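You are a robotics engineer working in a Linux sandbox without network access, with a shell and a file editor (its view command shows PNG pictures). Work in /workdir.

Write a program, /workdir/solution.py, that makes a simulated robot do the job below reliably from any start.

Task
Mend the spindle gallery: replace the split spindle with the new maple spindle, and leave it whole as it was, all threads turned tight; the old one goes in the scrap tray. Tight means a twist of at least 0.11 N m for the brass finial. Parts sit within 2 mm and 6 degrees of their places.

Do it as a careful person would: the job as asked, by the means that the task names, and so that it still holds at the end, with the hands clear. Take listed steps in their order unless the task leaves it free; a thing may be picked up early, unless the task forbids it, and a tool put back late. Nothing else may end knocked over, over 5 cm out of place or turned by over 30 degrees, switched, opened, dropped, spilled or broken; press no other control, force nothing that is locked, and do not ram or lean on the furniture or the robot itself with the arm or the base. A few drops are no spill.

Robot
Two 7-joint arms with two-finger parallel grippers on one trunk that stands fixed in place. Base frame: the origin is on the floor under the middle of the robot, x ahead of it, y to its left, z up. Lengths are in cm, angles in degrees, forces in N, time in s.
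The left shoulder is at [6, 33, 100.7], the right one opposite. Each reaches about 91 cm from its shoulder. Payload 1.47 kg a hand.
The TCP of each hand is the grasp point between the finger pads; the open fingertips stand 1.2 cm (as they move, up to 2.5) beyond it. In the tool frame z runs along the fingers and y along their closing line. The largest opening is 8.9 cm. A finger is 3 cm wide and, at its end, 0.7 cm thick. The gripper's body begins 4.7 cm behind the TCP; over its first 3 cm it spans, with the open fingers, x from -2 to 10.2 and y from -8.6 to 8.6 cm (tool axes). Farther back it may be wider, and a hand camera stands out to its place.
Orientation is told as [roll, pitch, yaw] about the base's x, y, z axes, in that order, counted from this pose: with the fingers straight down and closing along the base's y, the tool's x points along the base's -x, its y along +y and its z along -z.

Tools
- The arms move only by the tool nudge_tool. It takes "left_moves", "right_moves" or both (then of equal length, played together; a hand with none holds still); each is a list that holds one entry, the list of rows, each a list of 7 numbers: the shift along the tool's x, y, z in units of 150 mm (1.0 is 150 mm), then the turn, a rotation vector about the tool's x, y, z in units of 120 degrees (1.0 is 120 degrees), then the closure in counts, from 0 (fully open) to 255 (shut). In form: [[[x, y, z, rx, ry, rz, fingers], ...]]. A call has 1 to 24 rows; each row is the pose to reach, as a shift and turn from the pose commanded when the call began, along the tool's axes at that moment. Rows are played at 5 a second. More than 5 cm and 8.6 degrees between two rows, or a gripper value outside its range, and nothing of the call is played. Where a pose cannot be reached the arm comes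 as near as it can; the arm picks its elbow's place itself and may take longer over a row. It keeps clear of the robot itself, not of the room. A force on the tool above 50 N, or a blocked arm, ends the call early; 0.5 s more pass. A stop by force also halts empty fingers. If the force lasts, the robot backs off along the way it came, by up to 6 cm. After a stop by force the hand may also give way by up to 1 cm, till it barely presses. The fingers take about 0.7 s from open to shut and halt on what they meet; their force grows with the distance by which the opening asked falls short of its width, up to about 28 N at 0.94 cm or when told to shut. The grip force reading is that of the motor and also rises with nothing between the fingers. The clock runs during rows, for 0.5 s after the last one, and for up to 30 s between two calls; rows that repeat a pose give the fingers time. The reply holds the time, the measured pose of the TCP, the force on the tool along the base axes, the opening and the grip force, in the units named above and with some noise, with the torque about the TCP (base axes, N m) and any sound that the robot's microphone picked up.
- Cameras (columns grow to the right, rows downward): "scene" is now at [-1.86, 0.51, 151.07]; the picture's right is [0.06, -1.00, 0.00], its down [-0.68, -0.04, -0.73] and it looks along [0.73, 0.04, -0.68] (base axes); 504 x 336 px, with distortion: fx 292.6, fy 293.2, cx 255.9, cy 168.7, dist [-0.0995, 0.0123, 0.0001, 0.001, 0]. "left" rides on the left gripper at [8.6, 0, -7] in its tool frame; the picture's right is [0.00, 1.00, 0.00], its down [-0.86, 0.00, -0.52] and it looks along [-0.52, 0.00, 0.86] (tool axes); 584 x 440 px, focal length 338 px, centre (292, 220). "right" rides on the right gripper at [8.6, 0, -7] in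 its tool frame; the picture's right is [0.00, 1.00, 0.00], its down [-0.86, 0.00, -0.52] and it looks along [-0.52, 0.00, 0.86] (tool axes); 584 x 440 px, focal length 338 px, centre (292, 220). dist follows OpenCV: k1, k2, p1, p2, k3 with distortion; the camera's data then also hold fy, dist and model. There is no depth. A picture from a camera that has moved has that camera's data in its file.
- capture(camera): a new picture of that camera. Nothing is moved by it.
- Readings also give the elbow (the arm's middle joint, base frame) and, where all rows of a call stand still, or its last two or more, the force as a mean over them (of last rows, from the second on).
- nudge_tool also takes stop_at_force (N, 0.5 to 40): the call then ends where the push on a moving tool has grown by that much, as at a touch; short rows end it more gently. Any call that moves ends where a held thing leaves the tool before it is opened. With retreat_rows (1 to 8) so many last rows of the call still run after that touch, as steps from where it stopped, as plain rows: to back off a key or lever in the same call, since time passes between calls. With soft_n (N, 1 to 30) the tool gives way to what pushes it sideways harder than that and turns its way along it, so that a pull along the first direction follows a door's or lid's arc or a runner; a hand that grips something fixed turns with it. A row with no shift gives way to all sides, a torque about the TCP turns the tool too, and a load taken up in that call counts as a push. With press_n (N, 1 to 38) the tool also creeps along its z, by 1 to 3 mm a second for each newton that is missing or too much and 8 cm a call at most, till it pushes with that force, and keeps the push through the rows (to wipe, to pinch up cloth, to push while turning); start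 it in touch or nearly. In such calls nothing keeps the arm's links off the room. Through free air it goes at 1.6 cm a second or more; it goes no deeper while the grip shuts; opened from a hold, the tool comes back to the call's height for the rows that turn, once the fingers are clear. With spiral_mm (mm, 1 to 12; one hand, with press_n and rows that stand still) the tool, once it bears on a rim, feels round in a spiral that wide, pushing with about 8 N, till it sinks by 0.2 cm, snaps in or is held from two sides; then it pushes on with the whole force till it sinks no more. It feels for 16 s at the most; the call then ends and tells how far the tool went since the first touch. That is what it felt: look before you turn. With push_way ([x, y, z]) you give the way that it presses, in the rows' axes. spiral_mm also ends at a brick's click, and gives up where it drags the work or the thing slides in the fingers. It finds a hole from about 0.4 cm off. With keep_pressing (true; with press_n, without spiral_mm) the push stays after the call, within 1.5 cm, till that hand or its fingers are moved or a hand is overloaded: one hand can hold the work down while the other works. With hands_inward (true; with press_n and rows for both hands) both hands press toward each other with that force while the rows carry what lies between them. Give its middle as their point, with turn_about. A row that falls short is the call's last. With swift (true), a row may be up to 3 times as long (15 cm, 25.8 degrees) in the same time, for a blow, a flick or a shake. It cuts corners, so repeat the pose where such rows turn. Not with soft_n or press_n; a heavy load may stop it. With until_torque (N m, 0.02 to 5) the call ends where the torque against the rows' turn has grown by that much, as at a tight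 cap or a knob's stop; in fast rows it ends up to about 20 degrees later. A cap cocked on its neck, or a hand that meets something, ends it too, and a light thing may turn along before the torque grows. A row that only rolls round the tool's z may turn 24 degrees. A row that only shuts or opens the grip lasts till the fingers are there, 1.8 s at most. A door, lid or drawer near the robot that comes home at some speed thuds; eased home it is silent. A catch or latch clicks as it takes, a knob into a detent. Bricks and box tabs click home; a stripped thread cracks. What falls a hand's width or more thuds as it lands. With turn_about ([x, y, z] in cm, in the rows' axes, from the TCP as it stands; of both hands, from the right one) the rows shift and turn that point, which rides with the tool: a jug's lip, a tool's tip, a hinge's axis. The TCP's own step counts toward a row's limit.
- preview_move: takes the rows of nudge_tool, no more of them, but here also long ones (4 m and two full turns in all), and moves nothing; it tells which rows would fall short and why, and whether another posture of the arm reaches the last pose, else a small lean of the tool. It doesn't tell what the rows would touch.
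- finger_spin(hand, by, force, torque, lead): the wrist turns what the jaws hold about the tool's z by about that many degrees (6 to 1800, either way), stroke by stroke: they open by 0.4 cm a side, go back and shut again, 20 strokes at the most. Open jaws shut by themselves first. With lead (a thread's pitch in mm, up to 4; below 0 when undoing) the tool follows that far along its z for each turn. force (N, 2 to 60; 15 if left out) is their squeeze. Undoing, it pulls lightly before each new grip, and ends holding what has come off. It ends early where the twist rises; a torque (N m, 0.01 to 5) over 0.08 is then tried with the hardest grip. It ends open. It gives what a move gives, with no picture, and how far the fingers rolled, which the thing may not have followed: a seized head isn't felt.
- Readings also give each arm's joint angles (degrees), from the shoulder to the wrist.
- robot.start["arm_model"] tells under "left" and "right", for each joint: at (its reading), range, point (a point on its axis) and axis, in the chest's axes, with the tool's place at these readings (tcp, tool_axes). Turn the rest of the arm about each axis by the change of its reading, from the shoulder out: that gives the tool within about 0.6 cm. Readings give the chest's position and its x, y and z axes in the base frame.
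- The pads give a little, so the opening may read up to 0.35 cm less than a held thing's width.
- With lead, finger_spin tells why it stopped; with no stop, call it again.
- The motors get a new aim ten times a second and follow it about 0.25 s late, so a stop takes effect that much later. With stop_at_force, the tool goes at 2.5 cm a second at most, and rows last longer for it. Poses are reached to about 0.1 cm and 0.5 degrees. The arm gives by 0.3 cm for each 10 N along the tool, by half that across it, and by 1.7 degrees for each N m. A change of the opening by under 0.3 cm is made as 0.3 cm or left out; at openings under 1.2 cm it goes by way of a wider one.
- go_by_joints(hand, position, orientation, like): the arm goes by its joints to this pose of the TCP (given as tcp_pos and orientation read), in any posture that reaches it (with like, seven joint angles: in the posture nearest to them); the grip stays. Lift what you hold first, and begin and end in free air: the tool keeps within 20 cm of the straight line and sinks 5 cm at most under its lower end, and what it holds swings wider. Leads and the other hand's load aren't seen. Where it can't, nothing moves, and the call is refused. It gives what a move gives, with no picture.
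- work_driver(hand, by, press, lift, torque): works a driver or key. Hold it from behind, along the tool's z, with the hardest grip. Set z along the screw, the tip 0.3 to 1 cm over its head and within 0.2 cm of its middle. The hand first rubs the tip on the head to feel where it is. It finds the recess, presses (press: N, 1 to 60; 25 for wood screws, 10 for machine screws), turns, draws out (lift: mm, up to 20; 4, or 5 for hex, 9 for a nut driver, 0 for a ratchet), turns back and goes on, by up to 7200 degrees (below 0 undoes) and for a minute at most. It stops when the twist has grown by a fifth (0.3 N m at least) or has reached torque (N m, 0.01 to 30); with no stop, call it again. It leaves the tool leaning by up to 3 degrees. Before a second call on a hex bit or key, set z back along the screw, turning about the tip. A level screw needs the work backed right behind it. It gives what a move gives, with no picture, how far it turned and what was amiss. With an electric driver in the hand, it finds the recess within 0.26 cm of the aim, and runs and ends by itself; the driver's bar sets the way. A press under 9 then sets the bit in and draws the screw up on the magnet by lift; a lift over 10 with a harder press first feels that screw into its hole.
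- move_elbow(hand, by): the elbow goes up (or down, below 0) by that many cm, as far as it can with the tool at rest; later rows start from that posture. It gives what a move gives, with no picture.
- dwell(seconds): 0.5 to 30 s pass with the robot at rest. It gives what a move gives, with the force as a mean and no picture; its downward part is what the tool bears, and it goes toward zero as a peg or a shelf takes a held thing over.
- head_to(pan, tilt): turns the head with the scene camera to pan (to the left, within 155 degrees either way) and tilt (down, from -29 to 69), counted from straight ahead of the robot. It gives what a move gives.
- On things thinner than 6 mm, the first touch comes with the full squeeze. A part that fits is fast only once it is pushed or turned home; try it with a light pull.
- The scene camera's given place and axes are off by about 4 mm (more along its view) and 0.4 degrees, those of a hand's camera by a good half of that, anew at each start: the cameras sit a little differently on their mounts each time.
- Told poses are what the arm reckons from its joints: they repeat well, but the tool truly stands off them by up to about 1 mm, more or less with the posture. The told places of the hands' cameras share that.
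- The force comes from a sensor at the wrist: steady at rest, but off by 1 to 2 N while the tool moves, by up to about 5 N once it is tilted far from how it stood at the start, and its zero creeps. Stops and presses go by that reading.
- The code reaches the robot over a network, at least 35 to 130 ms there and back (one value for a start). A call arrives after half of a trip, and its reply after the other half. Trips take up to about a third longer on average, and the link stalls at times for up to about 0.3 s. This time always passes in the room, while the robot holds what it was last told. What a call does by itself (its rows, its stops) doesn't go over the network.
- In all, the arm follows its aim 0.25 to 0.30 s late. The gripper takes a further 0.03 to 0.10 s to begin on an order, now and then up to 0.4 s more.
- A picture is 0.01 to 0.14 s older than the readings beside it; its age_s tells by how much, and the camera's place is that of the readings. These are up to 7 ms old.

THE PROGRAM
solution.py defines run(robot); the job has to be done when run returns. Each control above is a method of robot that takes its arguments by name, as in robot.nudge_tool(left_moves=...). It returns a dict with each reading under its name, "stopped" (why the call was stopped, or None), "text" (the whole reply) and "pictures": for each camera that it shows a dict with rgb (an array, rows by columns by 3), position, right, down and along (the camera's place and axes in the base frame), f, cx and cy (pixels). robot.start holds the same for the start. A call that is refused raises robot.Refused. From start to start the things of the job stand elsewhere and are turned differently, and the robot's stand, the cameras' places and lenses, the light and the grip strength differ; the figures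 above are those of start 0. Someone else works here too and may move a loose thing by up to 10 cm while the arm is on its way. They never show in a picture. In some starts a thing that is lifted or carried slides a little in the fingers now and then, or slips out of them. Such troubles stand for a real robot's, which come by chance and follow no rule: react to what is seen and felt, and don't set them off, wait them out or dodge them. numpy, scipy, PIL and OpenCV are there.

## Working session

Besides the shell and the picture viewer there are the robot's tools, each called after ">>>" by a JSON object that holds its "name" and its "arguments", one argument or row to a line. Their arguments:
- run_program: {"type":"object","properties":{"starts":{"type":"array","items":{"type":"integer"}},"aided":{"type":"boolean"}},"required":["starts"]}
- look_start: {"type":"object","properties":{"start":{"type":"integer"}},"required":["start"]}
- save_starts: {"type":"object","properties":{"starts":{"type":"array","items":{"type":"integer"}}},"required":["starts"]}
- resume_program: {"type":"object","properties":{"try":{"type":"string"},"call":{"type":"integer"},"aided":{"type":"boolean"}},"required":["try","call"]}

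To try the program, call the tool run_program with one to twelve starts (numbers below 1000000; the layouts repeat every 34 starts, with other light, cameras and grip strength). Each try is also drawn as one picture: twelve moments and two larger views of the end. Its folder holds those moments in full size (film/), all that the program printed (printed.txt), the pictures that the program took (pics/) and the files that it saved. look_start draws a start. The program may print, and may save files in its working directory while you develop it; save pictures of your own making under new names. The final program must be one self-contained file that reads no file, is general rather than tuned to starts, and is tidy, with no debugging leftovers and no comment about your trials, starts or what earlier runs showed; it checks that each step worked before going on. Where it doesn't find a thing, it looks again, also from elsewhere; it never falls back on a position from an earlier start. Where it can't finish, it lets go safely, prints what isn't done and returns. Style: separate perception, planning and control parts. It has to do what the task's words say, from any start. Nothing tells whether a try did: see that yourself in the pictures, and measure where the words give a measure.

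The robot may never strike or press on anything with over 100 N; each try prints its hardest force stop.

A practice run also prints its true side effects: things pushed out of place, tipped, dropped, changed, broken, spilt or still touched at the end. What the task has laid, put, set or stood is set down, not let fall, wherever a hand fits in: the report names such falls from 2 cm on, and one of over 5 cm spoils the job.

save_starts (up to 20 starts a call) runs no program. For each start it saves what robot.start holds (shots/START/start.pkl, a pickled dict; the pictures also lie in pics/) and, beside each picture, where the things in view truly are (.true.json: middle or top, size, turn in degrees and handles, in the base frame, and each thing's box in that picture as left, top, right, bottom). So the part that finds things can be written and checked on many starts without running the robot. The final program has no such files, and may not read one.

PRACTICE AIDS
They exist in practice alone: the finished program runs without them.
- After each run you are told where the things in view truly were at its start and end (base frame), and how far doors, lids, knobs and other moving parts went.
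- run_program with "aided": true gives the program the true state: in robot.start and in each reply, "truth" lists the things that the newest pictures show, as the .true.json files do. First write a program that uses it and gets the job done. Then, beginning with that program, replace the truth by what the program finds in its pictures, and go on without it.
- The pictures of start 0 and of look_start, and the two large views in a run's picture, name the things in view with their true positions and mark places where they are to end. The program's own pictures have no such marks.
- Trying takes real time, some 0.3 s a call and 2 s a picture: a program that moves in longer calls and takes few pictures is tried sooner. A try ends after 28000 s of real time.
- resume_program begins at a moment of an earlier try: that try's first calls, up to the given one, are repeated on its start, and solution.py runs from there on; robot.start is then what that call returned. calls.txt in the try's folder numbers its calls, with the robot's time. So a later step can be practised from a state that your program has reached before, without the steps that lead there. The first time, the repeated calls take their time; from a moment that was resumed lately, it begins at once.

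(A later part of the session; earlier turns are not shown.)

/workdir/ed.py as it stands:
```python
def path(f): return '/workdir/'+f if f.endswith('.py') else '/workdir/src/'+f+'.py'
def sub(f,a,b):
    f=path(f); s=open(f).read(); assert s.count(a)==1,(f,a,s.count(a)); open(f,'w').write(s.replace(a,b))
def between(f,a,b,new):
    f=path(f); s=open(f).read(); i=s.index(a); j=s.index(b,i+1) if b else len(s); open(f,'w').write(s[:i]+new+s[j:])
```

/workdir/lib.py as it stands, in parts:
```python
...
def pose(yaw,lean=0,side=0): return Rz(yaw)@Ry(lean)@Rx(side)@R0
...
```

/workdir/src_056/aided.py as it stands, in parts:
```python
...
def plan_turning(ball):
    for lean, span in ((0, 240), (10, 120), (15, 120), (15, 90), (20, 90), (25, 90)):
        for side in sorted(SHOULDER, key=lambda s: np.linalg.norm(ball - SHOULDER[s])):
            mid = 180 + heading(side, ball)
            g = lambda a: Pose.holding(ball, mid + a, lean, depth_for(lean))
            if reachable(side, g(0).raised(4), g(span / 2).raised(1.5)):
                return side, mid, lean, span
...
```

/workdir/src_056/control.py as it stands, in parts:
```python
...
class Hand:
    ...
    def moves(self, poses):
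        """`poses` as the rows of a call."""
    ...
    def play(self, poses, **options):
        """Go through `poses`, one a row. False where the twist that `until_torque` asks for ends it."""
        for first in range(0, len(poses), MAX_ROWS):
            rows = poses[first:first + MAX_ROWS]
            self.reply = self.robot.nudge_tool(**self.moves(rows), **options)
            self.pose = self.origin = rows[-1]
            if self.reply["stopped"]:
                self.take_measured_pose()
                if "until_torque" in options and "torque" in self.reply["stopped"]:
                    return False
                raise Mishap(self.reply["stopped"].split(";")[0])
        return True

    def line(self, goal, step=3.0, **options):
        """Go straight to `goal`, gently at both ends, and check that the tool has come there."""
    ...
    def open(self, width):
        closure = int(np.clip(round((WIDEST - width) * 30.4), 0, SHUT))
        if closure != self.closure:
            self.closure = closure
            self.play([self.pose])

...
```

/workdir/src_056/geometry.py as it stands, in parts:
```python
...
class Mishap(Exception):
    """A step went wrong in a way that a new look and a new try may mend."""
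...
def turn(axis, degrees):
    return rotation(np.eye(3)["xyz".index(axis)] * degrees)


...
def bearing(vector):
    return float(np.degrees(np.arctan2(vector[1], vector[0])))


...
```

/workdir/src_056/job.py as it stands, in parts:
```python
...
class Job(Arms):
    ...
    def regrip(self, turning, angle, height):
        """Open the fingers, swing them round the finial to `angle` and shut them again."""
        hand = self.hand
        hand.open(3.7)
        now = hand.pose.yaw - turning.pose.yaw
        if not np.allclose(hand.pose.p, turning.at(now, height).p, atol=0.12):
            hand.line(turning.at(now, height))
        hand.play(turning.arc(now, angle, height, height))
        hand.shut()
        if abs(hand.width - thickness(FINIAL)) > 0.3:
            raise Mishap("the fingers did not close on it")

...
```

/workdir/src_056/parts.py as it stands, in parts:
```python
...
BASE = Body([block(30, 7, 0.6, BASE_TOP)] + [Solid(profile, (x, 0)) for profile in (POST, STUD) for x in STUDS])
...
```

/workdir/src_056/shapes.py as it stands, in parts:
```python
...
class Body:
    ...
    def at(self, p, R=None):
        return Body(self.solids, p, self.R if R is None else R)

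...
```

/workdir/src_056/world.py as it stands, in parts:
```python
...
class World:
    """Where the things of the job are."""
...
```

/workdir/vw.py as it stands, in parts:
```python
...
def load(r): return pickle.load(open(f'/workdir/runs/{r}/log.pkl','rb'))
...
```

>>> {"name": "run_program", "arguments": {
  "starts": [324,325,326,327,328,329,330,331,332,333,334,335]
}}

```text
start 324: the program ran to its end; ended at 1208 s after 837 calls; force stops 0; side effects: none; picture: runs/057_start324/film.png
truly, at the start (base frame, cm): maple spindle middle [55.0, 19.5, 86.1], turned -90.0 degrees; new maple spindle middle [52.0, 34.5, 85.1], turned -90.0 degrees; maple spindle middle [55.0, 11.0, 86.1], turned -90.0 degrees; maple spindle middle [55.0, 6.8, 86.1], turned -90.0 degrees; maple spindle middle [55.0, 2.5, 86.1], turned -90.0 degrees; gallery rail middle [55.0, 11.0, 90.3], turned -90.0 degrees; brass finial middle [55.0, 23.8, 92.7], turned -90.0 degrees; brass finial middle [55.0, -1.8, 92.7], turned -90.0 degrees; split spindle middle [55.0, 15.3, 86.1], turned -90.0 degrees; scrap tray top [52.0, -13.5, 80.4], turned -90.0 degrees; scrap tray middle [52.0, -13.5, 81.2], turned -90.0 degrees; lid middle [70.5, -15.5, 99.3], turned -110.0 degrees; gallery base middle [55.0, 11.0, 86.3], turned -90.0 degrees; honey dye bottle middle [70.5, -15.5, 89.9], turned -110.0 degrees
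truly, at the end (base frame, cm): maple spindle middle [55.1, 19.4, 86.1], turned -90.0 degrees; new maple spindle middle [55.1, 15.1, 86.1], turned -89.0 degrees; maple spindle middle [55.1, 10.9, 86.1], turned -90.0 degrees; maple spindle middle [55.0, 6.7, 86.1], turned -90.0 degrees; maple spindle middle [55.0, 2.4, 86.1], turned -89.0 degrees; gallery rail middle [55.1, 10.9, 90.3], turned -90.0 degrees; brass finial middle [55.1, 23.7, 92.7], turned -117.0 degrees; brass finial middle [55.0, -1.9, 92.7], turned -118.0 degrees; split spindle middle [52.0, -14.9, 81.0], turned 91.0 degrees; scrap tray top [52.0, -13.5, 80.4], turned -90.0 degrees; lid middle [70.5, -15.5, 99.3], turned -110.0 degrees; scrap tray middle [52.0, -13.5, 81.2], turned -90.0 degrees; dyed maple slat middle [71.0, 65.5, 82.8], turned -90.0 degrees
With the rail: stopped in row 4 (left hand): the held thing left the tool. Trying again.
The gallery is mended, its finials are tight and the split spindle lies in the tray.

start 325: the program ran to its end; ended at 1104 s after 793 calls; force stops 0; side effects: none; picture: runs/057_start325/film.png
truly, at the start (base frame, cm): maple spindle middle [65.0, 9.5, 86.1], turned -90.0 degrees; new maple spindle middle [62.0, 24.5, 85.1], turned -90.0 degrees; maple spindle middle [65.0, 1.0, 86.1], turned -90.0 degrees; maple spindle middle [65.0, -3.3, 86.1], turned -90.0 degrees; maple spindle middle [65.0, -7.5, 86.1], turned -90.0 degrees; gallery rail middle [65.0, 1.0, 90.3], turned -90.0 degrees; brass finial middle [65.0, 13.8, 92.7], turned -90.0 degrees; brass finial middle [65.0, -11.8, 92.7], turned -90.0 degrees; split spindle middle [65.0, 5.2, 86.1], turned -90.0 degrees; scrap tray top [62.0, -23.5, 80.4], turned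 -90.0 degrees
truly, at the end (base frame, cm): maple spindle middle [65.0, 9.4, 86.1], turned -90.0 degrees; new maple spindle middle [65.0, 5.2, 86.1], turned -90.0 degrees; maple spindle middle [65.0, 0.9, 86.1], turned -89.0 degrees; maple spindle middle [65.0, -3.3, 86.1], turned -89.0 degrees; maple spindle middle [65.1, -7.6, 86.1], turned -89.0 degrees; gallery rail middle [65.1, 0.9, 90.3], turned -90.0 degrees; brass finial middle [64.9, 13.7, 92.7], turned -118.0 degrees; brass finial middle [65.1, -11.9, 92.7], turned -117.0 degrees; split spindle middle [62.4, -22.8, 81.1], turned -92.0 degrees; scrap tray top [62.0, -23.5, 80.4], turned -90.0 degrees; scrap tray middle [62.0, -23.5, 81.2], turned -90.0 degrees; lid middle [80.5, -25.5, 99.3], turned -110.0 degrees
The gallery is mended, its finials are tight and the split spindle lies in the tray.

start 326: the program ran to its end; ended at 1416 s after 881 calls; force stops 0; side effects: none; picture: runs/057_start326/film.png
truly, at the start (base frame, cm): maple spindle middle [65.0, 19.5, 86.1], turned -90.0 degrees; new maple spindle middle [62.0, 34.5, 85.1], turned -90.0 degrees; maple spindle middle [65.0, 11.0, 86.1], turned -90.0 degrees; maple spindle middle [65.0, 6.8, 86.1], turned -90.0 degrees; maple spindle middle [65.0, 2.5, 86.1], turned -90.0 degrees; gallery rail middle [65.0, 11.0, 90.3], turned -90.0 degrees; brass finial middle [65.0, 23.8, 92.7], turned -90.0 degrees; brass finial middle [65.0, -1.8, 92.7], turned -90.0 degrees; split spindle middle [65.0, 15.3, 86.1], turned -90.0 degrees; scrap tray top [62.0, -13.5, 80.4], turned -90.0 degrees; scrap tray middle [62.0, -13.5, 81.2], turned -90.0 degrees; gallery base middle [65.0, 11.0, 86.3], turned -90.0 degrees
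truly, at the end (base frame, cm): maple spindle middle [65.0, 19.5, 86.1], turned -90.0 degrees; new maple spindle middle [65.0, 15.2, 86.1], turned -90.0 degrees; maple spindle middle [65.0, 11.0, 86.1], turned -91.0 degrees; maple spindle middle [65.0, 6.8, 86.1], turned -91.0 degrees; maple spindle middle [65.0, 2.5, 86.1], turned -91.0 degrees; gallery rail middle [64.9, 11.0, 90.3], turned -90.0 degrees; brass finial middle [65.0, 23.8, 92.7], turned 119.0 degrees; brass finial middle [65.0, -1.8, 92.7], turned -178.0 degrees; split spindle middle [62.3, -12.8, 81.1], turned -91.0 degrees; scrap tray top [62.0, -13.5, 80.4], turned -90.0 degrees
With the rail: the rail is not where it was. Trying again.
The gallery is mended, its finials are tight and the split spindle lies in the tray.

start 327: the program ran to its end; ended at 1073 s after 767 calls; force stops 0; side effects: none; picture: runs/057_start327/film.png
truly, at the start (base frame, cm): maple spindle middle [70.0, 24.5, 86.1], turned -90.0 degrees; new maple spindle middle [67.0, 39.5, 85.1], turned -90.0 degrees; maple spindle middle [70.0, 16.0, 86.1], turned -90.0 degrees; maple spindle middle [70.0, 11.7, 86.1], turned -90.0 degrees; maple spindle middle [70.0, 7.5, 86.1], turned -90.0 degrees; gallery rail middle [70.0, 16.0, 90.3], turned -90.0 degrees; brass finial middle [70.0, 28.8, 92.7], turned -90.0 degrees; brass finial middle [70.0, 3.2, 92.7], turned -90.0 degrees; split spindle middle [70.0, 20.2, 86.1], turned -90.0 degrees; scrap tray top [67.0, -8.5, 80.4], turned -90.0 degrees; gallery base middle [70.0, 16.0, 86.3], turned -90.0 degrees; scrap tray middle [67.0, -8.5, 81.2], turned -90.0 degrees
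truly, at the end (base frame, cm): maple spindle middle [70.1, 24.5, 86.1], turned -90.0 degrees; new maple spindle middle [70.1, 20.3, 86.1], turned -90.0 degrees; maple spindle middle [70.1, 16.0, 86.1], turned -90.0 degrees; maple spindle middle [70.1, 11.8, 86.1], turned -90.0 degrees; maple spindle middle [70.1, 7.5, 86.1], turned -90.0 degrees; gallery rail middle [70.1, 16.0, 90.3], turned -90.0 degrees; brass finial middle [70.1, 28.8, 92.7], turned -117.0 degrees; brass finial middle [70.1, 3.2, 93.3], turned -90.0 degrees; split spindle middle [67.3, -8.4, 81.1], turned 90.0 degrees; scrap tray top [67.0, -8.5, 80.4], turned -90.0 degrees
Stopped: row 1 steps farther than a row can; nothing moved. Not done: screw both finials on tight; check the whole.

start 328: the program ran to its end; ended at 1125 s after 787 calls; force stops 0; side effects: none; picture: runs/057_start328/film.png
truly, at the start (base frame, cm): maple spindle middle [60.0, 14.5, 86.1], turned -90.0 degrees; new maple spindle middle [57.0, 29.5, 85.1], turned -90.0 degrees; maple spindle middle [60.0, 6.0, 86.1], turned -90.0 degrees; maple spindle middle [60.0, 1.7, 86.1], turned -90.0 degrees; maple spindle middle [60.0, -2.5, 86.1], turned -90.0 degrees; gallery rail middle [60.0, 6.0, 90.3], turned -90.0 degrees; brass finial middle [60.0, 18.8, 92.7], turned -90.0 degrees; brass finial middle [60.0, -6.8, 92.7], turned -90.0 degrees; split spindle middle [60.0, 10.2, 86.1], turned -90.0 degrees; scrap tray top [57.0, -18.5, 80.4], turned -90.0 degrees; scrap tray middle [57.0, -18.5, 81.2], turned -90.0 degrees; lid middle [75.5, -20.5, 99.3], turned -110.0 degrees; gallery base middle [60.0, 6.0, 86.3], turned -90.0 degrees; end rail middle [55.5, 88.5, 87.4], turned 90.0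 degrees; honey dye bottle middle [75.5, -20.5, 89.9], turned -110.0 degrees
truly, at the end (base frame, cm): maple spindle middle [60.0, 14.5, 86.1], turned -90.0 degrees; new maple spindle middle [60.0, 10.3, 86.1], turned -91.0 degrees; maple spindle middle [60.0, 6.0, 86.1], turned -90.0 degrees; maple spindle middle [60.0, 1.8, 86.1], turned -90.0 degrees; maple spindle middle [60.0, -2.4, 86.1], turned -89.0 degrees; gallery rail middle [60.0, 6.0, 90.3], turned -90.0 degrees; brass finial middle [60.0, 18.8, 92.7], turned -118.0 degrees; brass finial middle [59.9, -6.8, 92.7], turned -133.0 degrees; split spindle middle [57.2, -17.8, 81.0], turned -92.0 degrees; scrap tray top [57.0, -18.5, 80.4], turned -90.0 degrees; scrap tray middle [57.0, -18.5, 81.2], turned -90.0 degrees; lid middle [75.5, -20.5, 99.3], turned -110.0 degrees
The gallery is mended, its finials are tight and the split spindle lies in the tray.

start 329: the program ran to its end; ended at 1338 s after 994 calls; force stops 0; side effects: none; picture: runs/057_start329/film.png
truly, at the start (base frame, cm): maple spindle middle [60.0, 9.5, 86.1], turned -90.0 degrees; new maple spindle middle [57.0, 24.5, 85.1], turned -90.0 degrees; maple spindle middle [60.0, 1.0, 86.1], turned -90.0 degrees; maple spindle middle [60.0, -3.2, 86.1], turned -90.0 degrees; maple spindle middle [60.0, -7.5, 86.1], turned -90.0 degrees; gallery rail middle [60.0, 1.0, 90.3], turned -90.0 degrees; brass finial middle [60.0, 13.8, 92.7], turned -90.0 degrees; brass finial middle [60.0, -11.8, 92.7], turned -90.0 degrees; split spindle middle [60.0, 5.3, 86.1], turned -90.0 degrees; scrap tray top [57.0, -23.5, 80.4], turned -90.0 degrees; scrap tray middle [57.0, -23.5, 81.2], turned -90.0 degrees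; gallery base middle [60.0, 1.0, 86.3], turned -90.0 degrees; lid middle [75.5, -25.5, 99.3], turned -110.0 degrees
truly, at the end (base frame, cm): maple spindle middle [60.0, 9.5, 86.1], turned -90.0 degrees; new maple spindle middle [60.0, 5.3, 86.1], turned -91.0 degrees; maple spindle middle [60.0, 1.0, 86.1], turned -90.0 degrees; maple spindle middle [60.0, -3.2, 86.1], turned -90.0 degrees; maple spindle middle [59.9, -7.5, 86.1], turned -91.0 degrees; gallery rail middle [60.0, 1.0, 90.3], turned -91.0 degrees; brass finial middle [60.1, 13.8, 92.7], turned -118.0 degrees; brass finial middle [59.9, -11.8, 92.7], turned -121.0 degrees; split spindle middle [57.1, -23.3, 81.1], turned 91.0 degrees; scrap tray top [57.0, -23.5, 80.4], turned -90.0 degrees; scrap tray middle [57.0, -23.5, 81.2], turned -90.0 degrees; lid middle [75.5, -25.5, 99.3], turned -110.0 degrees; honey dye bottle middle [75.5, -25.5, 89.9], turned -110.0 degrees
With the rail: stopped in row 19 (left hand): the held thing left the tool. Trying again.
With the rail: stopped in row 1 (left hand): the held thing left the tool. Trying again.
With the rail: stopped in row 9 (left hand): the held thing left the tool. Trying again.
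The gallery is mended, its finials are tight and the split spindle lies in the tray.

start 330: the program ran to its end; ended at 1121 s after 814 calls; force stops 0; side effects: none; picture: runs/057_start330/film.png
truly, at the start (base frame, cm): maple spindle middle [65.0, 14.5, 86.1], turned -90.0 degrees; new maple spindle middle [62.0, 29.5, 85.1], turned -90.0 degrees; maple spindle middle [65.0, 6.0, 86.1], turned -90.0 degrees; maple spindle middle [65.0, 1.7, 86.1], turned -90.0 degrees; maple spindle middle [65.0, -2.5, 86.1], turned -90.0 degrees; gallery rail middle [65.0, 6.0, 90.3], turned -90.0 degrees; brass finial middle [65.0, 18.8, 92.7], turned -90.0 degrees; brass finial middle [65.0, -6.8, 92.7], turned -90.0 degrees; split spindle middle [65.0, 10.2, 86.1], turned -90.0 degrees; scrap tray top [62.0, -18.5, 80.4], turned -90.0 degrees; scrap tray middle [62.0, -18.5, 81.2], turned -90.0 degrees; gallery base middle [65.0, 6.0, 86.3], turned -90.0 degrees
truly, at the end (base frame, cm): maple spindle middle [65.0, 14.6, 86.1], turned -90.0 degrees; new maple spindle middle [65.0, 10.3, 86.1], turned -91.0 degrees; maple spindle middle [65.0, 6.1, 86.1], turned -90.0 degrees; maple spindle middle [65.0, 1.8, 86.1], turned -90.0 degrees; maple spindle middle [65.0, -2.4, 86.1], turned -90.0 degrees; gallery rail middle [65.0, 6.1, 90.3], turned -90.0 degrees; brass finial middle [65.1, 18.9, 92.7], turned -120.0 degrees; brass finial middle [64.9, -6.7, 92.7], turned -109.0 degrees; split spindle middle [61.6, -18.7, 81.1], turned -89.0 degrees; scrap tray top [62.0, -18.5, 80.4], turned -90.0 degrees; scrap tray middle [62.0, -18.5, 81.2], turned -90.0 degrees
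With the split spindle: stopped in row 9 (left hand): the held thing left the tool. Trying again.
The gallery is mended, its finials are tight and the split spindle lies in the tray.

start 331: the program ran to its end; ended at 1392 s after 898 calls; force stops 0; side effects: none; picture: runs/057_start331/film.png
truly, at the start (base frame, cm): maple spindle middle [65.0, 19.5, 86.1], turned -90.0 degrees; new maple spindle middle [62.0, 34.5, 85.1], turned -90.0 degrees; maple spindle middle [65.0, 11.0, 86.1], turned -90.0 degrees; maple spindle middle [65.0, 6.7, 86.1], turned -90.0 degrees; maple spindle middle [65.0, 2.5, 86.1], turned -90.0 degrees; gallery rail middle [65.0, 11.0, 90.3], turned -90.0 degrees; brass finial middle [65.0, 23.8, 92.7], turned -90.0 degrees; brass finial middle [65.0, -1.8, 92.7], turned -90.0 degrees; split spindle middle [65.0, 15.2, 86.1], turned -90.0 degrees; scrap tray top [62.0, -13.5, 80.4], turned -90.0 degrees; scrap tray middle [62.0, -13.5, 81.2], turned -90.0 degrees; lid middle [80.5, -15.5, 99.3], turned -110.0 degrees
truly, at the end (base frame, cm): maple spindle middle [65.1, 19.5, 86.1], turned -90.0 degrees; new maple spindle middle [65.0, 15.3, 86.1], turned -91.0 degrees; maple spindle middle [65.0, 11.0, 86.1], turned -91.0 degrees; maple spindle middle [65.0, 6.8, 86.1], turned -91.0 degrees; maple spindle middle [65.0, 2.5, 86.1], turned -89.0 degrees; gallery rail middle [65.1, 11.0, 90.3], turned -90.0 degrees; brass finial middle [65.1, 23.8, 92.7], turned -118.0 degrees; brass finial middle [65.0, -1.8, 92.7], turned -4.0 degrees; split spindle middle [61.2, -13.7, 81.1], turned 88.0 degrees; scrap tray top [61.9, -12.6, 80.4], turned -90.0 degrees
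With the split spindle: stopped in row 6 (left hand): the held thing left the tool. Trying again.
The gallery is mended, its finials are tight and the split spindle lies in the tray.

start 332: the program ran to its end; ended at 1310 s after 893 calls; force stops 0; side effects: none; picture: runs/057_start332/film.png
truly, at the start (base frame, cm): maple spindle middle [70.0, 24.5, 86.1], turned -90.0 degrees; new maple spindle middle [67.0, 39.5, 85.1], turned -90.0 degrees; maple spindle middle [70.0, 16.0, 86.1], turned -90.0 degrees; maple spindle middle [70.0, 11.7, 86.1], turned -90.0 degrees; maple spindle middle [70.0, 7.5, 86.1], turned -90.0 degrees; gallery rail middle [70.0, 16.0, 90.3], turned -90.0 degrees; brass finial middle [70.0, 28.8, 92.7], turned -90.0 degrees; brass finial middle [70.0, 3.2, 92.7], turned -90.0 degrees; split spindle middle [70.0, 20.2, 86.1], turned -90.0 degrees; scrap tray top [67.0, -8.5, 80.4], turned -90.0 degrees; scrap tray middle [67.0, -8.5, 81.2], turned -90.0 degrees
truly, at the end (base frame, cm): maple spindle middle [69.9, 24.4, 86.1], turned -91.0 degrees; new maple spindle middle [69.9, 20.1, 86.1], turned -90.0 degrees; maple spindle middle [69.9, 15.9, 86.1], turned -90.0 degrees; maple spindle middle [69.9, 11.7, 86.1], turned -90.0 degrees; maple spindle middle [69.9, 7.4, 86.1], turned -90.0 degrees; gallery rail middle [69.9, 15.9, 90.3], turned -90.0 degrees; brass finial middle [69.9, 28.7, 92.7], turned -117.0 degrees; brass finial middle [69.9, 3.1, 92.7], turned -34.0 degrees; split spindle middle [67.2, -8.8, 81.1], turned 90.0 degrees; scrap tray top [67.0, -8.5, 80.4], turned -90.0 degrees
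The gallery is mended, its finials are tight and the split spindle lies in the tray.

start 333: the program ran to its end; ended at 1109 s after 824 calls; force stops 0; side effects: none; picture: runs/057_start333/film.png
truly, at the start (base frame, cm): maple spindle middle [60.0, 14.5, 86.1], turned -90.0 degrees; new maple spindle middle [57.0, 29.5, 85.1], turned -90.0 degrees; maple spindle middle [60.0, 6.0, 86.1], turned -90.0 degrees; maple spindle middle [60.0, 1.7, 86.1], turned -90.0 degrees; maple spindle middle [60.0, -2.5, 86.1], turned -90.0 degrees; gallery rail middle [60.0, 6.0, 90.3], turned -90.0 degrees; brass finial middle [60.0, 18.8, 92.7], turned -90.0 degrees; brass finial middle [60.0, -6.8, 92.7], turned -90.0 degrees; split spindle middle [60.0, 10.2, 86.1], turned -90.0 degrees; scrap tray top [57.0, -18.5, 80.4], turned -90.0 degrees; scrap tray middle [57.0, -18.5, 81.2], turned -90.0 degrees; lid middle [75.5, -20.5, 99.3], turned -110.0 degrees; gallery base middle [60.0, 6.0, 86.3], turned -90.0 degrees
truly, at the end (base frame, cm): maple spindle middle [60.1, 14.5, 86.1], turned -90.0 degrees; new maple spindle middle [60.1, 10.3, 86.1], turned -91.0 degrees; maple spindle middle [60.0, 6.1, 86.1], turned -90.0 degrees; maple spindle middle [60.0, 1.8, 86.1], turned -90.0 degrees; maple spindle middle [60.0, -2.4, 86.1], turned -89.0 degrees; gallery rail middle [60.1, 6.1, 90.3], turned -90.0 degrees; brass finial middle [60.1, 18.9, 92.7], turned -120.0 degrees; brass finial middle [60.0, -6.7, 92.7], turned -120.0 degrees; split spindle middle [57.3, -18.2, 81.1], turned -90.0 degrees; scrap tray top [57.0, -18.5, 80.4], turned -90.0 degrees; scrap tray middle [57.0, -18.5, 81.2], turned -90.0 degrees; lid middle [75.5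, -20.5, 99.3], turned -110.0 degrees
With the rail: stopped in row 10 (left hand): the held thing left the tool. Trying again.
The gallery is mended, its finials are tight and the split spindle lies in the tray.

start 334: the program ran to its end; ended at 1104 s after 772 calls; force stops 0; side effects: none; picture: runs/057_start334/film.png
truly, at the start (base frame, cm): maple spindle middle [60.0, 9.5, 86.1], turned -90.0 degrees; new maple spindle middle [57.0, 24.5, 85.1], turned -90.0 degrees; maple spindle middle [60.0, 1.0, 86.1], turned -90.0 degrees; maple spindle middle [60.0, -3.3, 86.1], turned -90.0 degrees; maple spindle middle [60.0, -7.5, 86.1], turned -90.0 degrees; gallery rail middle [60.0, 1.0, 90.3], turned -90.0 degrees; brass finial middle [60.0, 13.8, 92.7], turned -90.0 degrees; brass finial middle [60.0, -11.8, 92.7], turned -90.0 degrees; split spindle middle [60.0, 5.2, 86.1], turned -90.0 degrees; scrap tray top [57.0, -23.5, 80.4], turned -90.0 degrees; gallery base middle [60.0, 1.0, 86.3], turned -90.0 degrees; scrap tray middle [57.0, -23.5, 81.2], turned -90.0 degrees; lid middle [75.5, -25.5, 99.3], turned -110.0 degrees
truly, at the end (base frame, cm): maple spindle middle [60.1, 9.4, 86.1], turned -89.0 degrees; new maple spindle middle [60.1, 5.1, 86.1], turned -90.0 degrees; maple spindle middle [60.1, 0.9, 86.1], turned -90.0 degrees; maple spindle middle [60.1, -3.3, 86.1], turned -90.0 degrees; maple spindle middle [60.1, -7.6, 86.1], turned -90.0 degrees; gallery rail middle [60.1, 0.9, 90.3], turned -90.0 degrees; brass finial middle [60.0, 13.7, 92.7], turned -121.0 degrees; brass finial middle [60.1, -11.9, 92.7], turned -121.0 degrees; split spindle middle [57.1, -24.6, 81.0], turned -90.0 degrees; scrap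 tray top [57.0, -23.5, 80.4], turned -90.0 degrees; scrap tray middle [57.0, -23.5, 81.2], turned -90.0 degrees; lid middle [75.5, -25.5, 99.3], turned -110.0 degrees; honey dye bottle middle [75.5, -25.5, 89.9], turned -110.0 degrees; dyed maple slat middle [76.0, 55.5, 82.8], turned -90.0 degrees
The gallery is mended, its finials are tight and the split spindle lies in the tray.

start 335: the program ran to its end; ended at 1086 s after 809 calls; force stops 0; side effects: none; picture: runs/057_start335/film.png
truly, at the start (base frame, cm): maple spindle middle [65.0, 14.5, 86.1], turned -90.0 degrees; new maple spindle middle [62.0, 29.5, 85.1], turned -90.0 degrees; maple spindle middle [65.0, 6.0, 86.1], turned -90.0 degrees; maple spindle middle [65.0, 1.7, 86.1], turned -90.0 degrees; maple spindle middle [65.0, -2.5, 86.1], turned -90.0 degrees; gallery rail middle [65.0, 6.0, 90.3], turned -90.0 degrees; brass finial middle [65.0, 18.8, 92.7], turned -90.0 degrees; brass finial middle [65.0, -6.8, 92.7], turned -90.0 degrees; split spindle middle [65.0, 10.2, 86.1], turned -90.0 degrees; scrap tray top [62.0, -18.5, 80.4], turned -90.0 degrees; scrap tray middle [62.0, -18.5, 81.2], turned -90.0 degrees; gallery base middle [65.0, 6.0, 86.3], turned -90.0 degrees
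truly, at the end (base frame, cm): maple spindle middle [64.9, 14.4, 86.1], turned -90.0 degrees; new maple spindle middle [64.9, 10.2, 86.1], turned -90.0 degrees; maple spindle middle [64.9, 5.9, 86.1], turned -90.0 degrees; maple spindle middle [64.9, 1.6, 86.1], turned -90.0 degrees; maple spindle middle [64.9, -2.6, 86.1], turned -90.0 degrees; gallery rail middle [64.9, 5.9, 90.3], turned -90.0 degrees; brass finial middle [65.0, 18.7, 92.7], turned -119.0 degrees; brass finial middle [64.9, -6.9, 92.7], turned -119.0 degrees; split spindle middle [62.3, -18.7, 81.1], turned 91.0 degrees; scrap tray top [62.0, -18.5, 80.4], turned -90.0 degrees; scrap tray middle [62.0, -18.5, 81.2], turned -90.0 degrees
The gallery is mended, its finials are tight and the split spindle lies in the tray.
```

```bash
cd /workdir; tail -42 runs/057_start327/calls.txt | cut -c1-200; ls runs/057_start327/pics | tail -8; ls runs/057_start327; cat src/res.py
```

```text
725 1025.3 s nudge_tool
726 1026.3 s nudge_tool
727 1026.4 s capture
728 1026.7 s preview_move
729 1029.9 s nudge_tool
730 1032.1 s nudge_tool
731 1034.3 s nudge_tool
732 1034.4 s capture
733 1035.5 s nudge_tool
734 1036.3 s nudge_tool
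735 1037.5 s dwell
736 1038.5 s dwell
737 1039.4 s nudge_tool
738 1040.5 s dwell
739 1041.3 s nudge_tool
740 1042.4 s dwell
741 1043.2 s nudge_tool
742 1044.3 s dwell
743 1045.1 s nudge_tool
744 1046.2 s dwell
745 1047.0 s nudge_tool
746 1048.1 s dwell
747 1048.9 s nudge_tool
748 1050.0 s dwell
749 1050.8 s nudge_tool
750 1051.9 s dwell
751 1052.7 s nudge_tool
752 1053.8 s dwell
753 1054.6 s nudge_tool
754 1055.7 s dwell
755 1058.8 s nudge_tool
756 1059.6 s nudge_tool
757 1060.4 s nudge_tool
758 1061.4 s nudge_tool
759 1062.2 s nudge_tool
760 1063.0 s nudge_tool
761 1064.1 s dwell
762 1065.0 s nudge_tool
763 1066.0 s nudge_tool
764 1066.2 s preview_move
765 1068.4 s nudge_tool
766 1072.6 s nudge_tool
765_left.json
765_left.png
769_left.json
769_left.png
783_left.json
783_left.png
788_left.json
788_left.png
calls.txt
film
film.png
pics
printed.txt
solution.py

# ---- development only: go on from a logged moment ----
def restore(s):
    L = pickle.load(open('/workdir/runs/046_start254/log.pkl', 'rb')); e = [e for e in L if e['n'] <= 243][-1]; t = e['world']
    w = s.world = World(BASE.at(*t['base'])); w.tray = TRAY.at(*t['tray']); P = t['parts']
    w.add_spare(SPINDLE.at(*P[8][2]), [p for p, q in zip(w.parts, P) if q[0] == 'split spindle'][0]); w.holder = HOLDER.at(*t['holder'])
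    for p, q in zip(w.parts, P): p.state = q[1]; p.body = p.kind.shape.at(*q[2])
    w.clutter = lambda b: 0
    for c in ('left', 'right'):
        x = [x for x in L if x['cam'] == c and x['n'] <= 243][-1]
        s.cameras[c].mount[:] = x['mount']; s.cameras[c].cast = x['cast']; s.cameras[c].base = w.base
    s.hand = s.hands[e['cam']]
Job.steps = lambda s: [('restore', lambda: restore(s)), ('rail', lambda: s.bring(s.world.rail, parking))]
```

View /workdir/runs/057_start327/film.png

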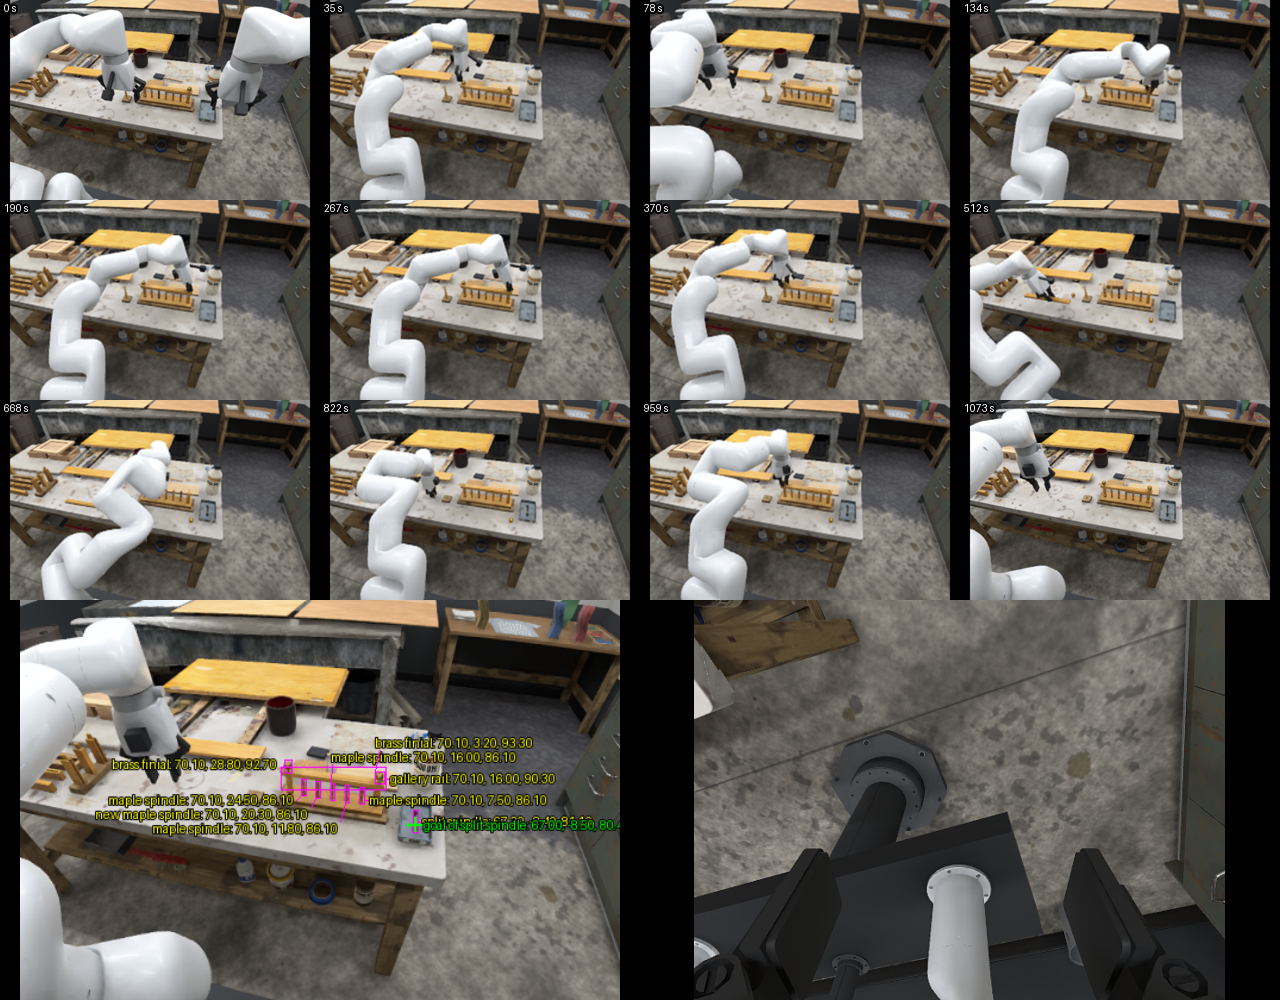

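```bash
cd /workdir; cat > /tmp/t2.py <<'E'
from rp import *
import json
for n in (783,788):
    j=json.load(open(f'runs/057_start327/pics/{n}_left.json')); j=j.get('camera',j) if 'right' not in j else j
    A=np.array([j[k] for k in ('right','down','along')]).T
    C=np.array([[0,1,0],[-0.857,0,-0.515],[-0.515,0,0.857]]).T
    R=A@C.T; print(n, 'lean %.1f yaw %.1f'%(np.degrees(np.arctan2(R[2,0],-R[2,2])), bearing(R[:,1])-90))
w=World(BASE.at((70,16,80),turn('z',90))); t=plan_turning(w,w.finials[0]); print(t.side,t.pose.lean,t.pose.yaw,t.span)
E
PYTHONPATH=.:$PYTHONPATH python3 /tmp/t2.py; grep -n "SIGHT" src/shapes.py src/parts.py; python3 - <<'E'
from PIL import Image
ims=[Image.open(f'/workdir/runs/057_start327/pics/{n}_left.png') for n in (769,783,788)]
o=Image.new('RGB',(1500,500))
for k,i in enumerate(ims): o.paste(i.crop((192,190,392,390)).resize((500,500),Image.BICUBIC),(500*k,0))
o.save('/workdir/pics/f327.png')
E
```

```text
783 lean 14.9 yaw -89.6
788 lean 13.7 yaw -164.2
left 20.0 150.0 90
src/parts.py:32:LENS, SIGHT = np.array([8.6, 0, -7]), np.array([-0.52, 0, 0.86])
```

View /workdir/pics/f327.png

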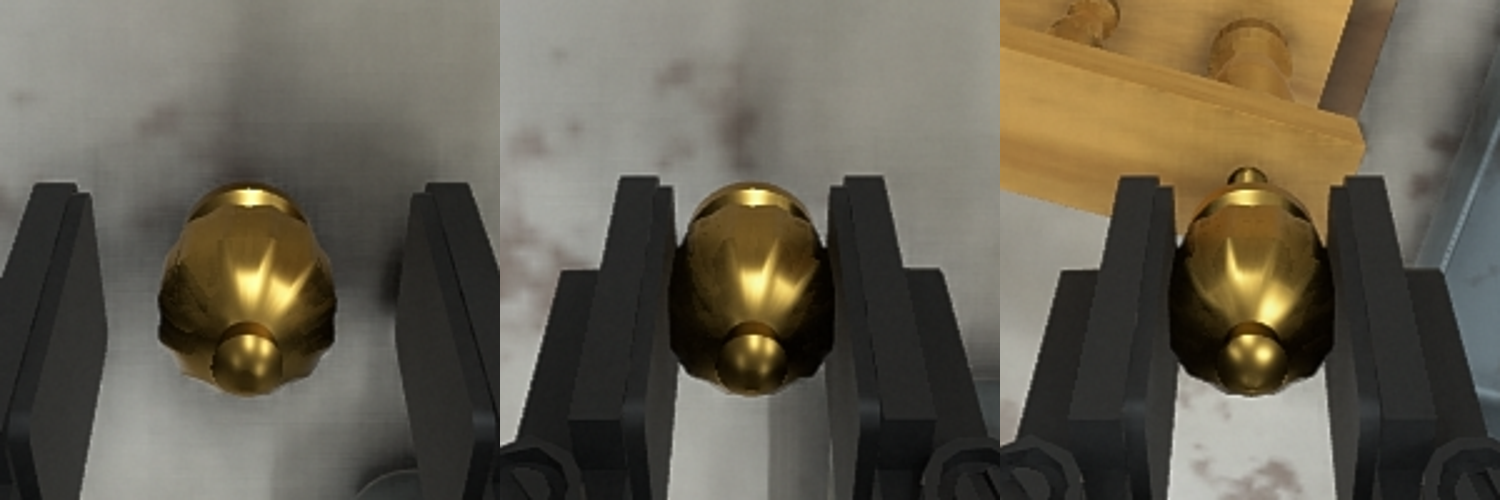

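```bash
cd /workdir; cat > /tmp/e.py <<'E'
from ed import *
sub('job','''        if not np.allclose(hand.pose.p, turning.at(now, height).p, atol=0.12):
            hand.line(turning.at(now, height))
''','''        start = turning.at(now, height)
        if not np.allclose(hand.pose.p, start.p, atol=0.12) or abs(hand.pose.lean - start.lean) > 0.5:
            hand.line(start)
''')
sub('control','''            self.reply = self.robot.nudge_tool(**self.moves(rows), **options)
            self.pose''','''            try:
                self.reply = self.robot.nudge_tool(**self.moves(rows), **options)
            except self.robot.Refused as refusal:
                raise Mishap(f"the move was refused ({refusal})") from refusal
            self.pose''')
E
PYTHONPATH=.:$PYTHONPATH python3 /tmp/e.py; grep -n "\.play(\|go_by_joints\|preview_move\|head_to" src/{control,job}.py; grep -n "robot.Refused\|Refused" src/{control,job}.py; tail -30 runs/057_start331/calls.txt | head -1; cat src/twist.py; cat src/pull.py
```

```text
src/control.py:56:        return "fall short" not in self.robot.preview_move(**self.moves(poses))["text"]
src/control.py:79:        self.play(poses, **options)
src/control.py:92:            self.play([goal])
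src/control.py:99:            self.play([*between, self.pose])
src/control.py:104:        self.reply = self.robot.go_by_joints(hand=self.side, position=goal.p.tolist(),
src/control.py:113:            self.play(self.pose.steps(pose, 3, 7.5))
src/control.py:120:            self.play([self.pose])
src/control.py:124:        self.play([self.pose])
src/control.py:134:            self.play([pose])
src/control.py:156:            self.play([self.pose.shifted(step).swung(self.pose.p, twist)])
src/control.py:214:            self.robot.head_to(pan=direction[0], tilt=direction[1])
src/job.py:195:        hand.play(way[:-1])
src/job.py:303:        hand.play(turning.arc(now, angle, height, height))
src/job.py:324:            hand.play(turning.arc(-half, half, height, risen))
src/job.py:337:        hand.play(first.arc(0, -90, 0, -0.03))
src/job.py:349:            if not hand.play(turning.arc(half, -half, high, low), **({"until_torque": 0.07} if low < 0.12 else {})):
src/job.py:353:            if not hand.play(turning.arc(45, -45, 0, 0, 4), **({"until_torque": TIGHT} if count >= 4 else {})):
src/job.py:358:        hand.play(turning.arc(hand.pose.yaw - turning.pose.yaw, 0, 0, 0))
src/control.py:64:            except self.robot.Refused as refusal:
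src/job.py:415:        except (Trouble, Mishap, self.robot.Refused):
src/job.py:430:    except (Trouble, Mishap, robot.Refused) as trouble:
src/job.py:436:    except (Trouble, Mishap, robot.Refused) as trouble:
869 1341.4 s nudge_tool

# ---- development only: the true angle of a finial at each stroke ----
_sd, _tt, _tplay, ON = Job.screw_down, Job.thread_takes, Hand.play, [None]
def state(s):
    c = [x for x in STATE.get('live', []) if x['name'] == 'brass finial' and 'centre' in x]
    t = c and min(c, key=lambda x: np.linalg.norm(x['centre'] - s.pose.p))
    return t and (t['yaw'], t['centre'], t['tilt'])
def tplay(h, poses, **o):
    y0 = h.pose.yaw; r = _tplay(h, poses, **o)
    if ON[0] and h.closure == SHUT and abs(poses[-1].yaw - y0) > 20:
        tr('   STROKE %.0f of %.0f' % (h.pose.yaw - y0, poses[-1].yaw - y0), 'z %.2f' % h.pose.p[2], o, r, state(h), h.read('ft_force'), h.read('wrist_torque'), h.width)
    return r
def tt(s, zero):
    ON[0] = True; tr('   STROKE start', s.hand.side, ps(s.hand.pose), state(s.hand)); return _tt(s, zero)
def sd(s, f, t):
    try: _sd(s, f, t)
    finally: ON[0] = False
Job.screw_down, Job.thread_takes, Hand.play = sd, tt, tplay

# ---- development only: force profile of the pull ----
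def profile(s, zero, tag, n=8):
    hand = s.hand; start = hand.pose; rows = [(hand.wrench() - zero)[2]]; ups = []
    for k in range(1, n + 1):
        hand.play([start.raised(0.1 * k)]); now = hand.read('ft_force')[2] - zero[2]
        rows.append((hand.wrench() - zero)[2]); ups.append(now)
    hand.line(start); tr('PROFILE', tag, np.array(rows), 'now', np.array(ups))
def takes(s, zero):
    hand = s.hand
    profile(s, zero, 'unturned')
    first = Turning(hand.side, s.hold.riding(hand.pose).p, hand.pose, 90)
    hand.play(first.arc(0, -90, 0, -0.03))
    profile(s, zero, 'turned'); profile(s, zero, 'again', 5)
    return True
Job.thread_takes = takes
def short(s):
    for f in s.world.finials: s.bring(f, parking)
    s.fasten()
Job.steps = lambda s: [('survey', s.survey), ('cycle', lambda: short(s))]
```

View /workdir/runs/057_start331/film.png

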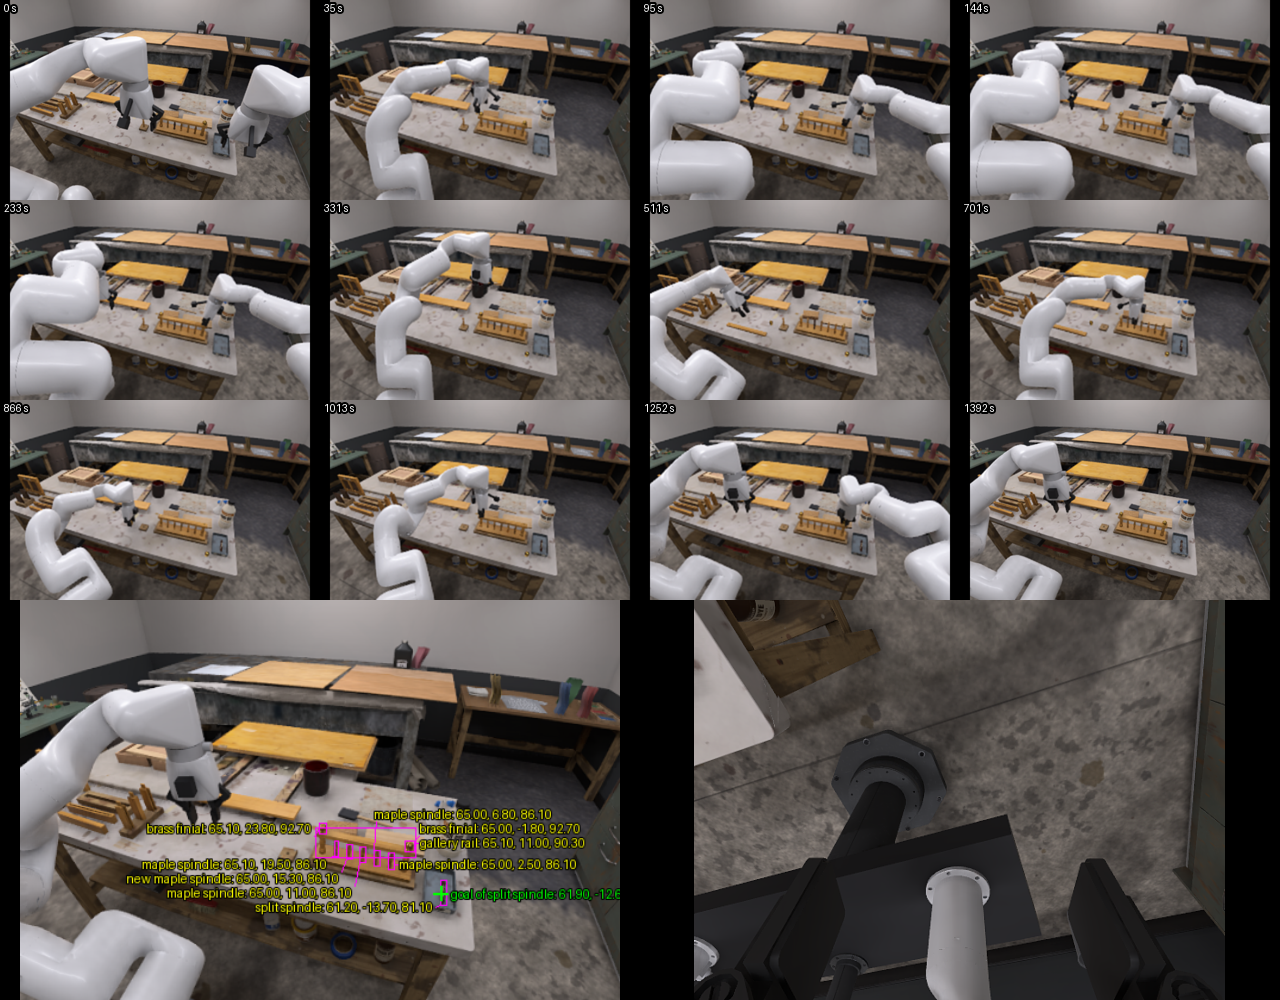

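```bash
cd /workdir; cat > /tmp/t3.py <<'E'
import json,glob,sys,numpy as np
from PIL import Image, ImageDraw
run,G=sys.argv[1],float(sys.argv[2]); sel=[]
for f in sorted(glob.glob(f'runs/{run}/pics/*.json'),key=lambda f:int(f.split('/')[-1].split('_')[0])):
    if 'scene' in f: continue
    j=json.load(open(f)); j=j.get('camera',j) if 'right' not in j else j
    n=int(f.split('/')[-1].split('_')[0])
    if 330<n<int(sys.argv[3]): print(f.split('/')[-1], np.round(j['position'],1), end='; '); sel.append(f[:-5]+'.png')
E
python3 /tmp/t3.py 057_start331 11 520
```

```text
341_left.json [53.1 50.1 95.8]; 349_left.json [ 65.2  24.  101.1]; 362_left.json [65.3 24.  98. ]; 375_left.json [ 55.6   2.2 116.1]; 378_left.json [ 47.6  16.2 116. ]; 384_left.json [54.4 21.1 92.5]; 387_left.json [54.4 21.  89.6]; 396_left.json [54.4 21.  92. ]; 404_left.json [ 68.6 -13.6  97.8]; 446_left.json [ 59.1 -20.5 116.1]; 449_left.json [ 51.1  -6.5 116. ]; 454_left.json [ 62.2  43.2 100. ]; 460_left.json [62.2 43.2 94.6]; 469_left.json [62.1 43.2 97. ]; 474_left.json [53.2 24.1 98. ]; 479_left.json [65.1 23.9 98. ]; 
```

```bash
cd /workdir; python3 - <<'E'
from PIL import Image
ns=(375,387,396,404,446,449)
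o=Image.new('RGB',(584*3,880))
for k,n in enumerate(ns): o.paste(Image.open(f'/workdir/runs/057_start331/pics/{n}_left.png'),(584*(k%3),440*(k//3)))
o.save('/workdir/pics/f331.png')
E
awk '$1>=368 && $1<=425' runs/057_start331/calls.txt | tr '\n' ';'
```

```text
368 609.9 s nudge_tool;369 610.8 s nudge_tool;370 611.6 s nudge_tool;371 612.5 s nudge_tool;372 613.4 s nudge_tool;373 614.2 s nudge_tool;374 615.0 s nudge_tool;375 615.9 s nudge_tool;376 616.7 s nudge_tool;377 617.6 s nudge_tool;378 618.4 s nudge_tool;379 619.3 s nudge_tool;380 620.1 s nudge_tool;381 620.9 s nudge_tool;382 621.8 s nudge_tool;383 622.6 s nudge_tool;384 623.5 s nudge_tool;385 624.3 s nudge_tool;386 625.2 s nudge_tool;387 626.0 s nudge_tool;388 626.9 s nudge_tool;389 627.7 s nudge_tool;390 628.6 s nudge_tool;391 629.4 s nudge_tool;392 630.3 s nudge_tool;393 631.1 s nudge_tool;394 632.2 s dwell;395 633.5 s nudge_tool;396 635.1 s nudge_tool;397 635.2 s preview_move;398 637.7 s nudge_tool;399 640.1 s nudge_tool;400 641.4 s nudge_tool;401 641.5 s capture;402 641.6 s preview_move;403 643.8 s nudge_tool;404 643.9 s capture;405 654.5 s nudge_tool;406 654.6 s preview_move;407 659.3 s nudge_tool;408 661.3 s nudge_tool;409 661.4 s capture;410 662.3 s nudge_tool;411 665.2 s nudge_tool;412 666.0 s nudge_tool;413 666.9 s nudge_tool;414 666.9 s capture;415 667.9 s nudge_tool;416 669.0 s dwell;417 670.0 s nudge_tool;418 670.9 s nudge_tool;419 671.7 s nudge_tool;420 672.6 s nudge_tool;421 673.4 s nudge_tool;422 674.5 s nudge_tool;423 674.5 s capture;424 674.8 s preview_move;425 676.8 s nudge_tool;
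```

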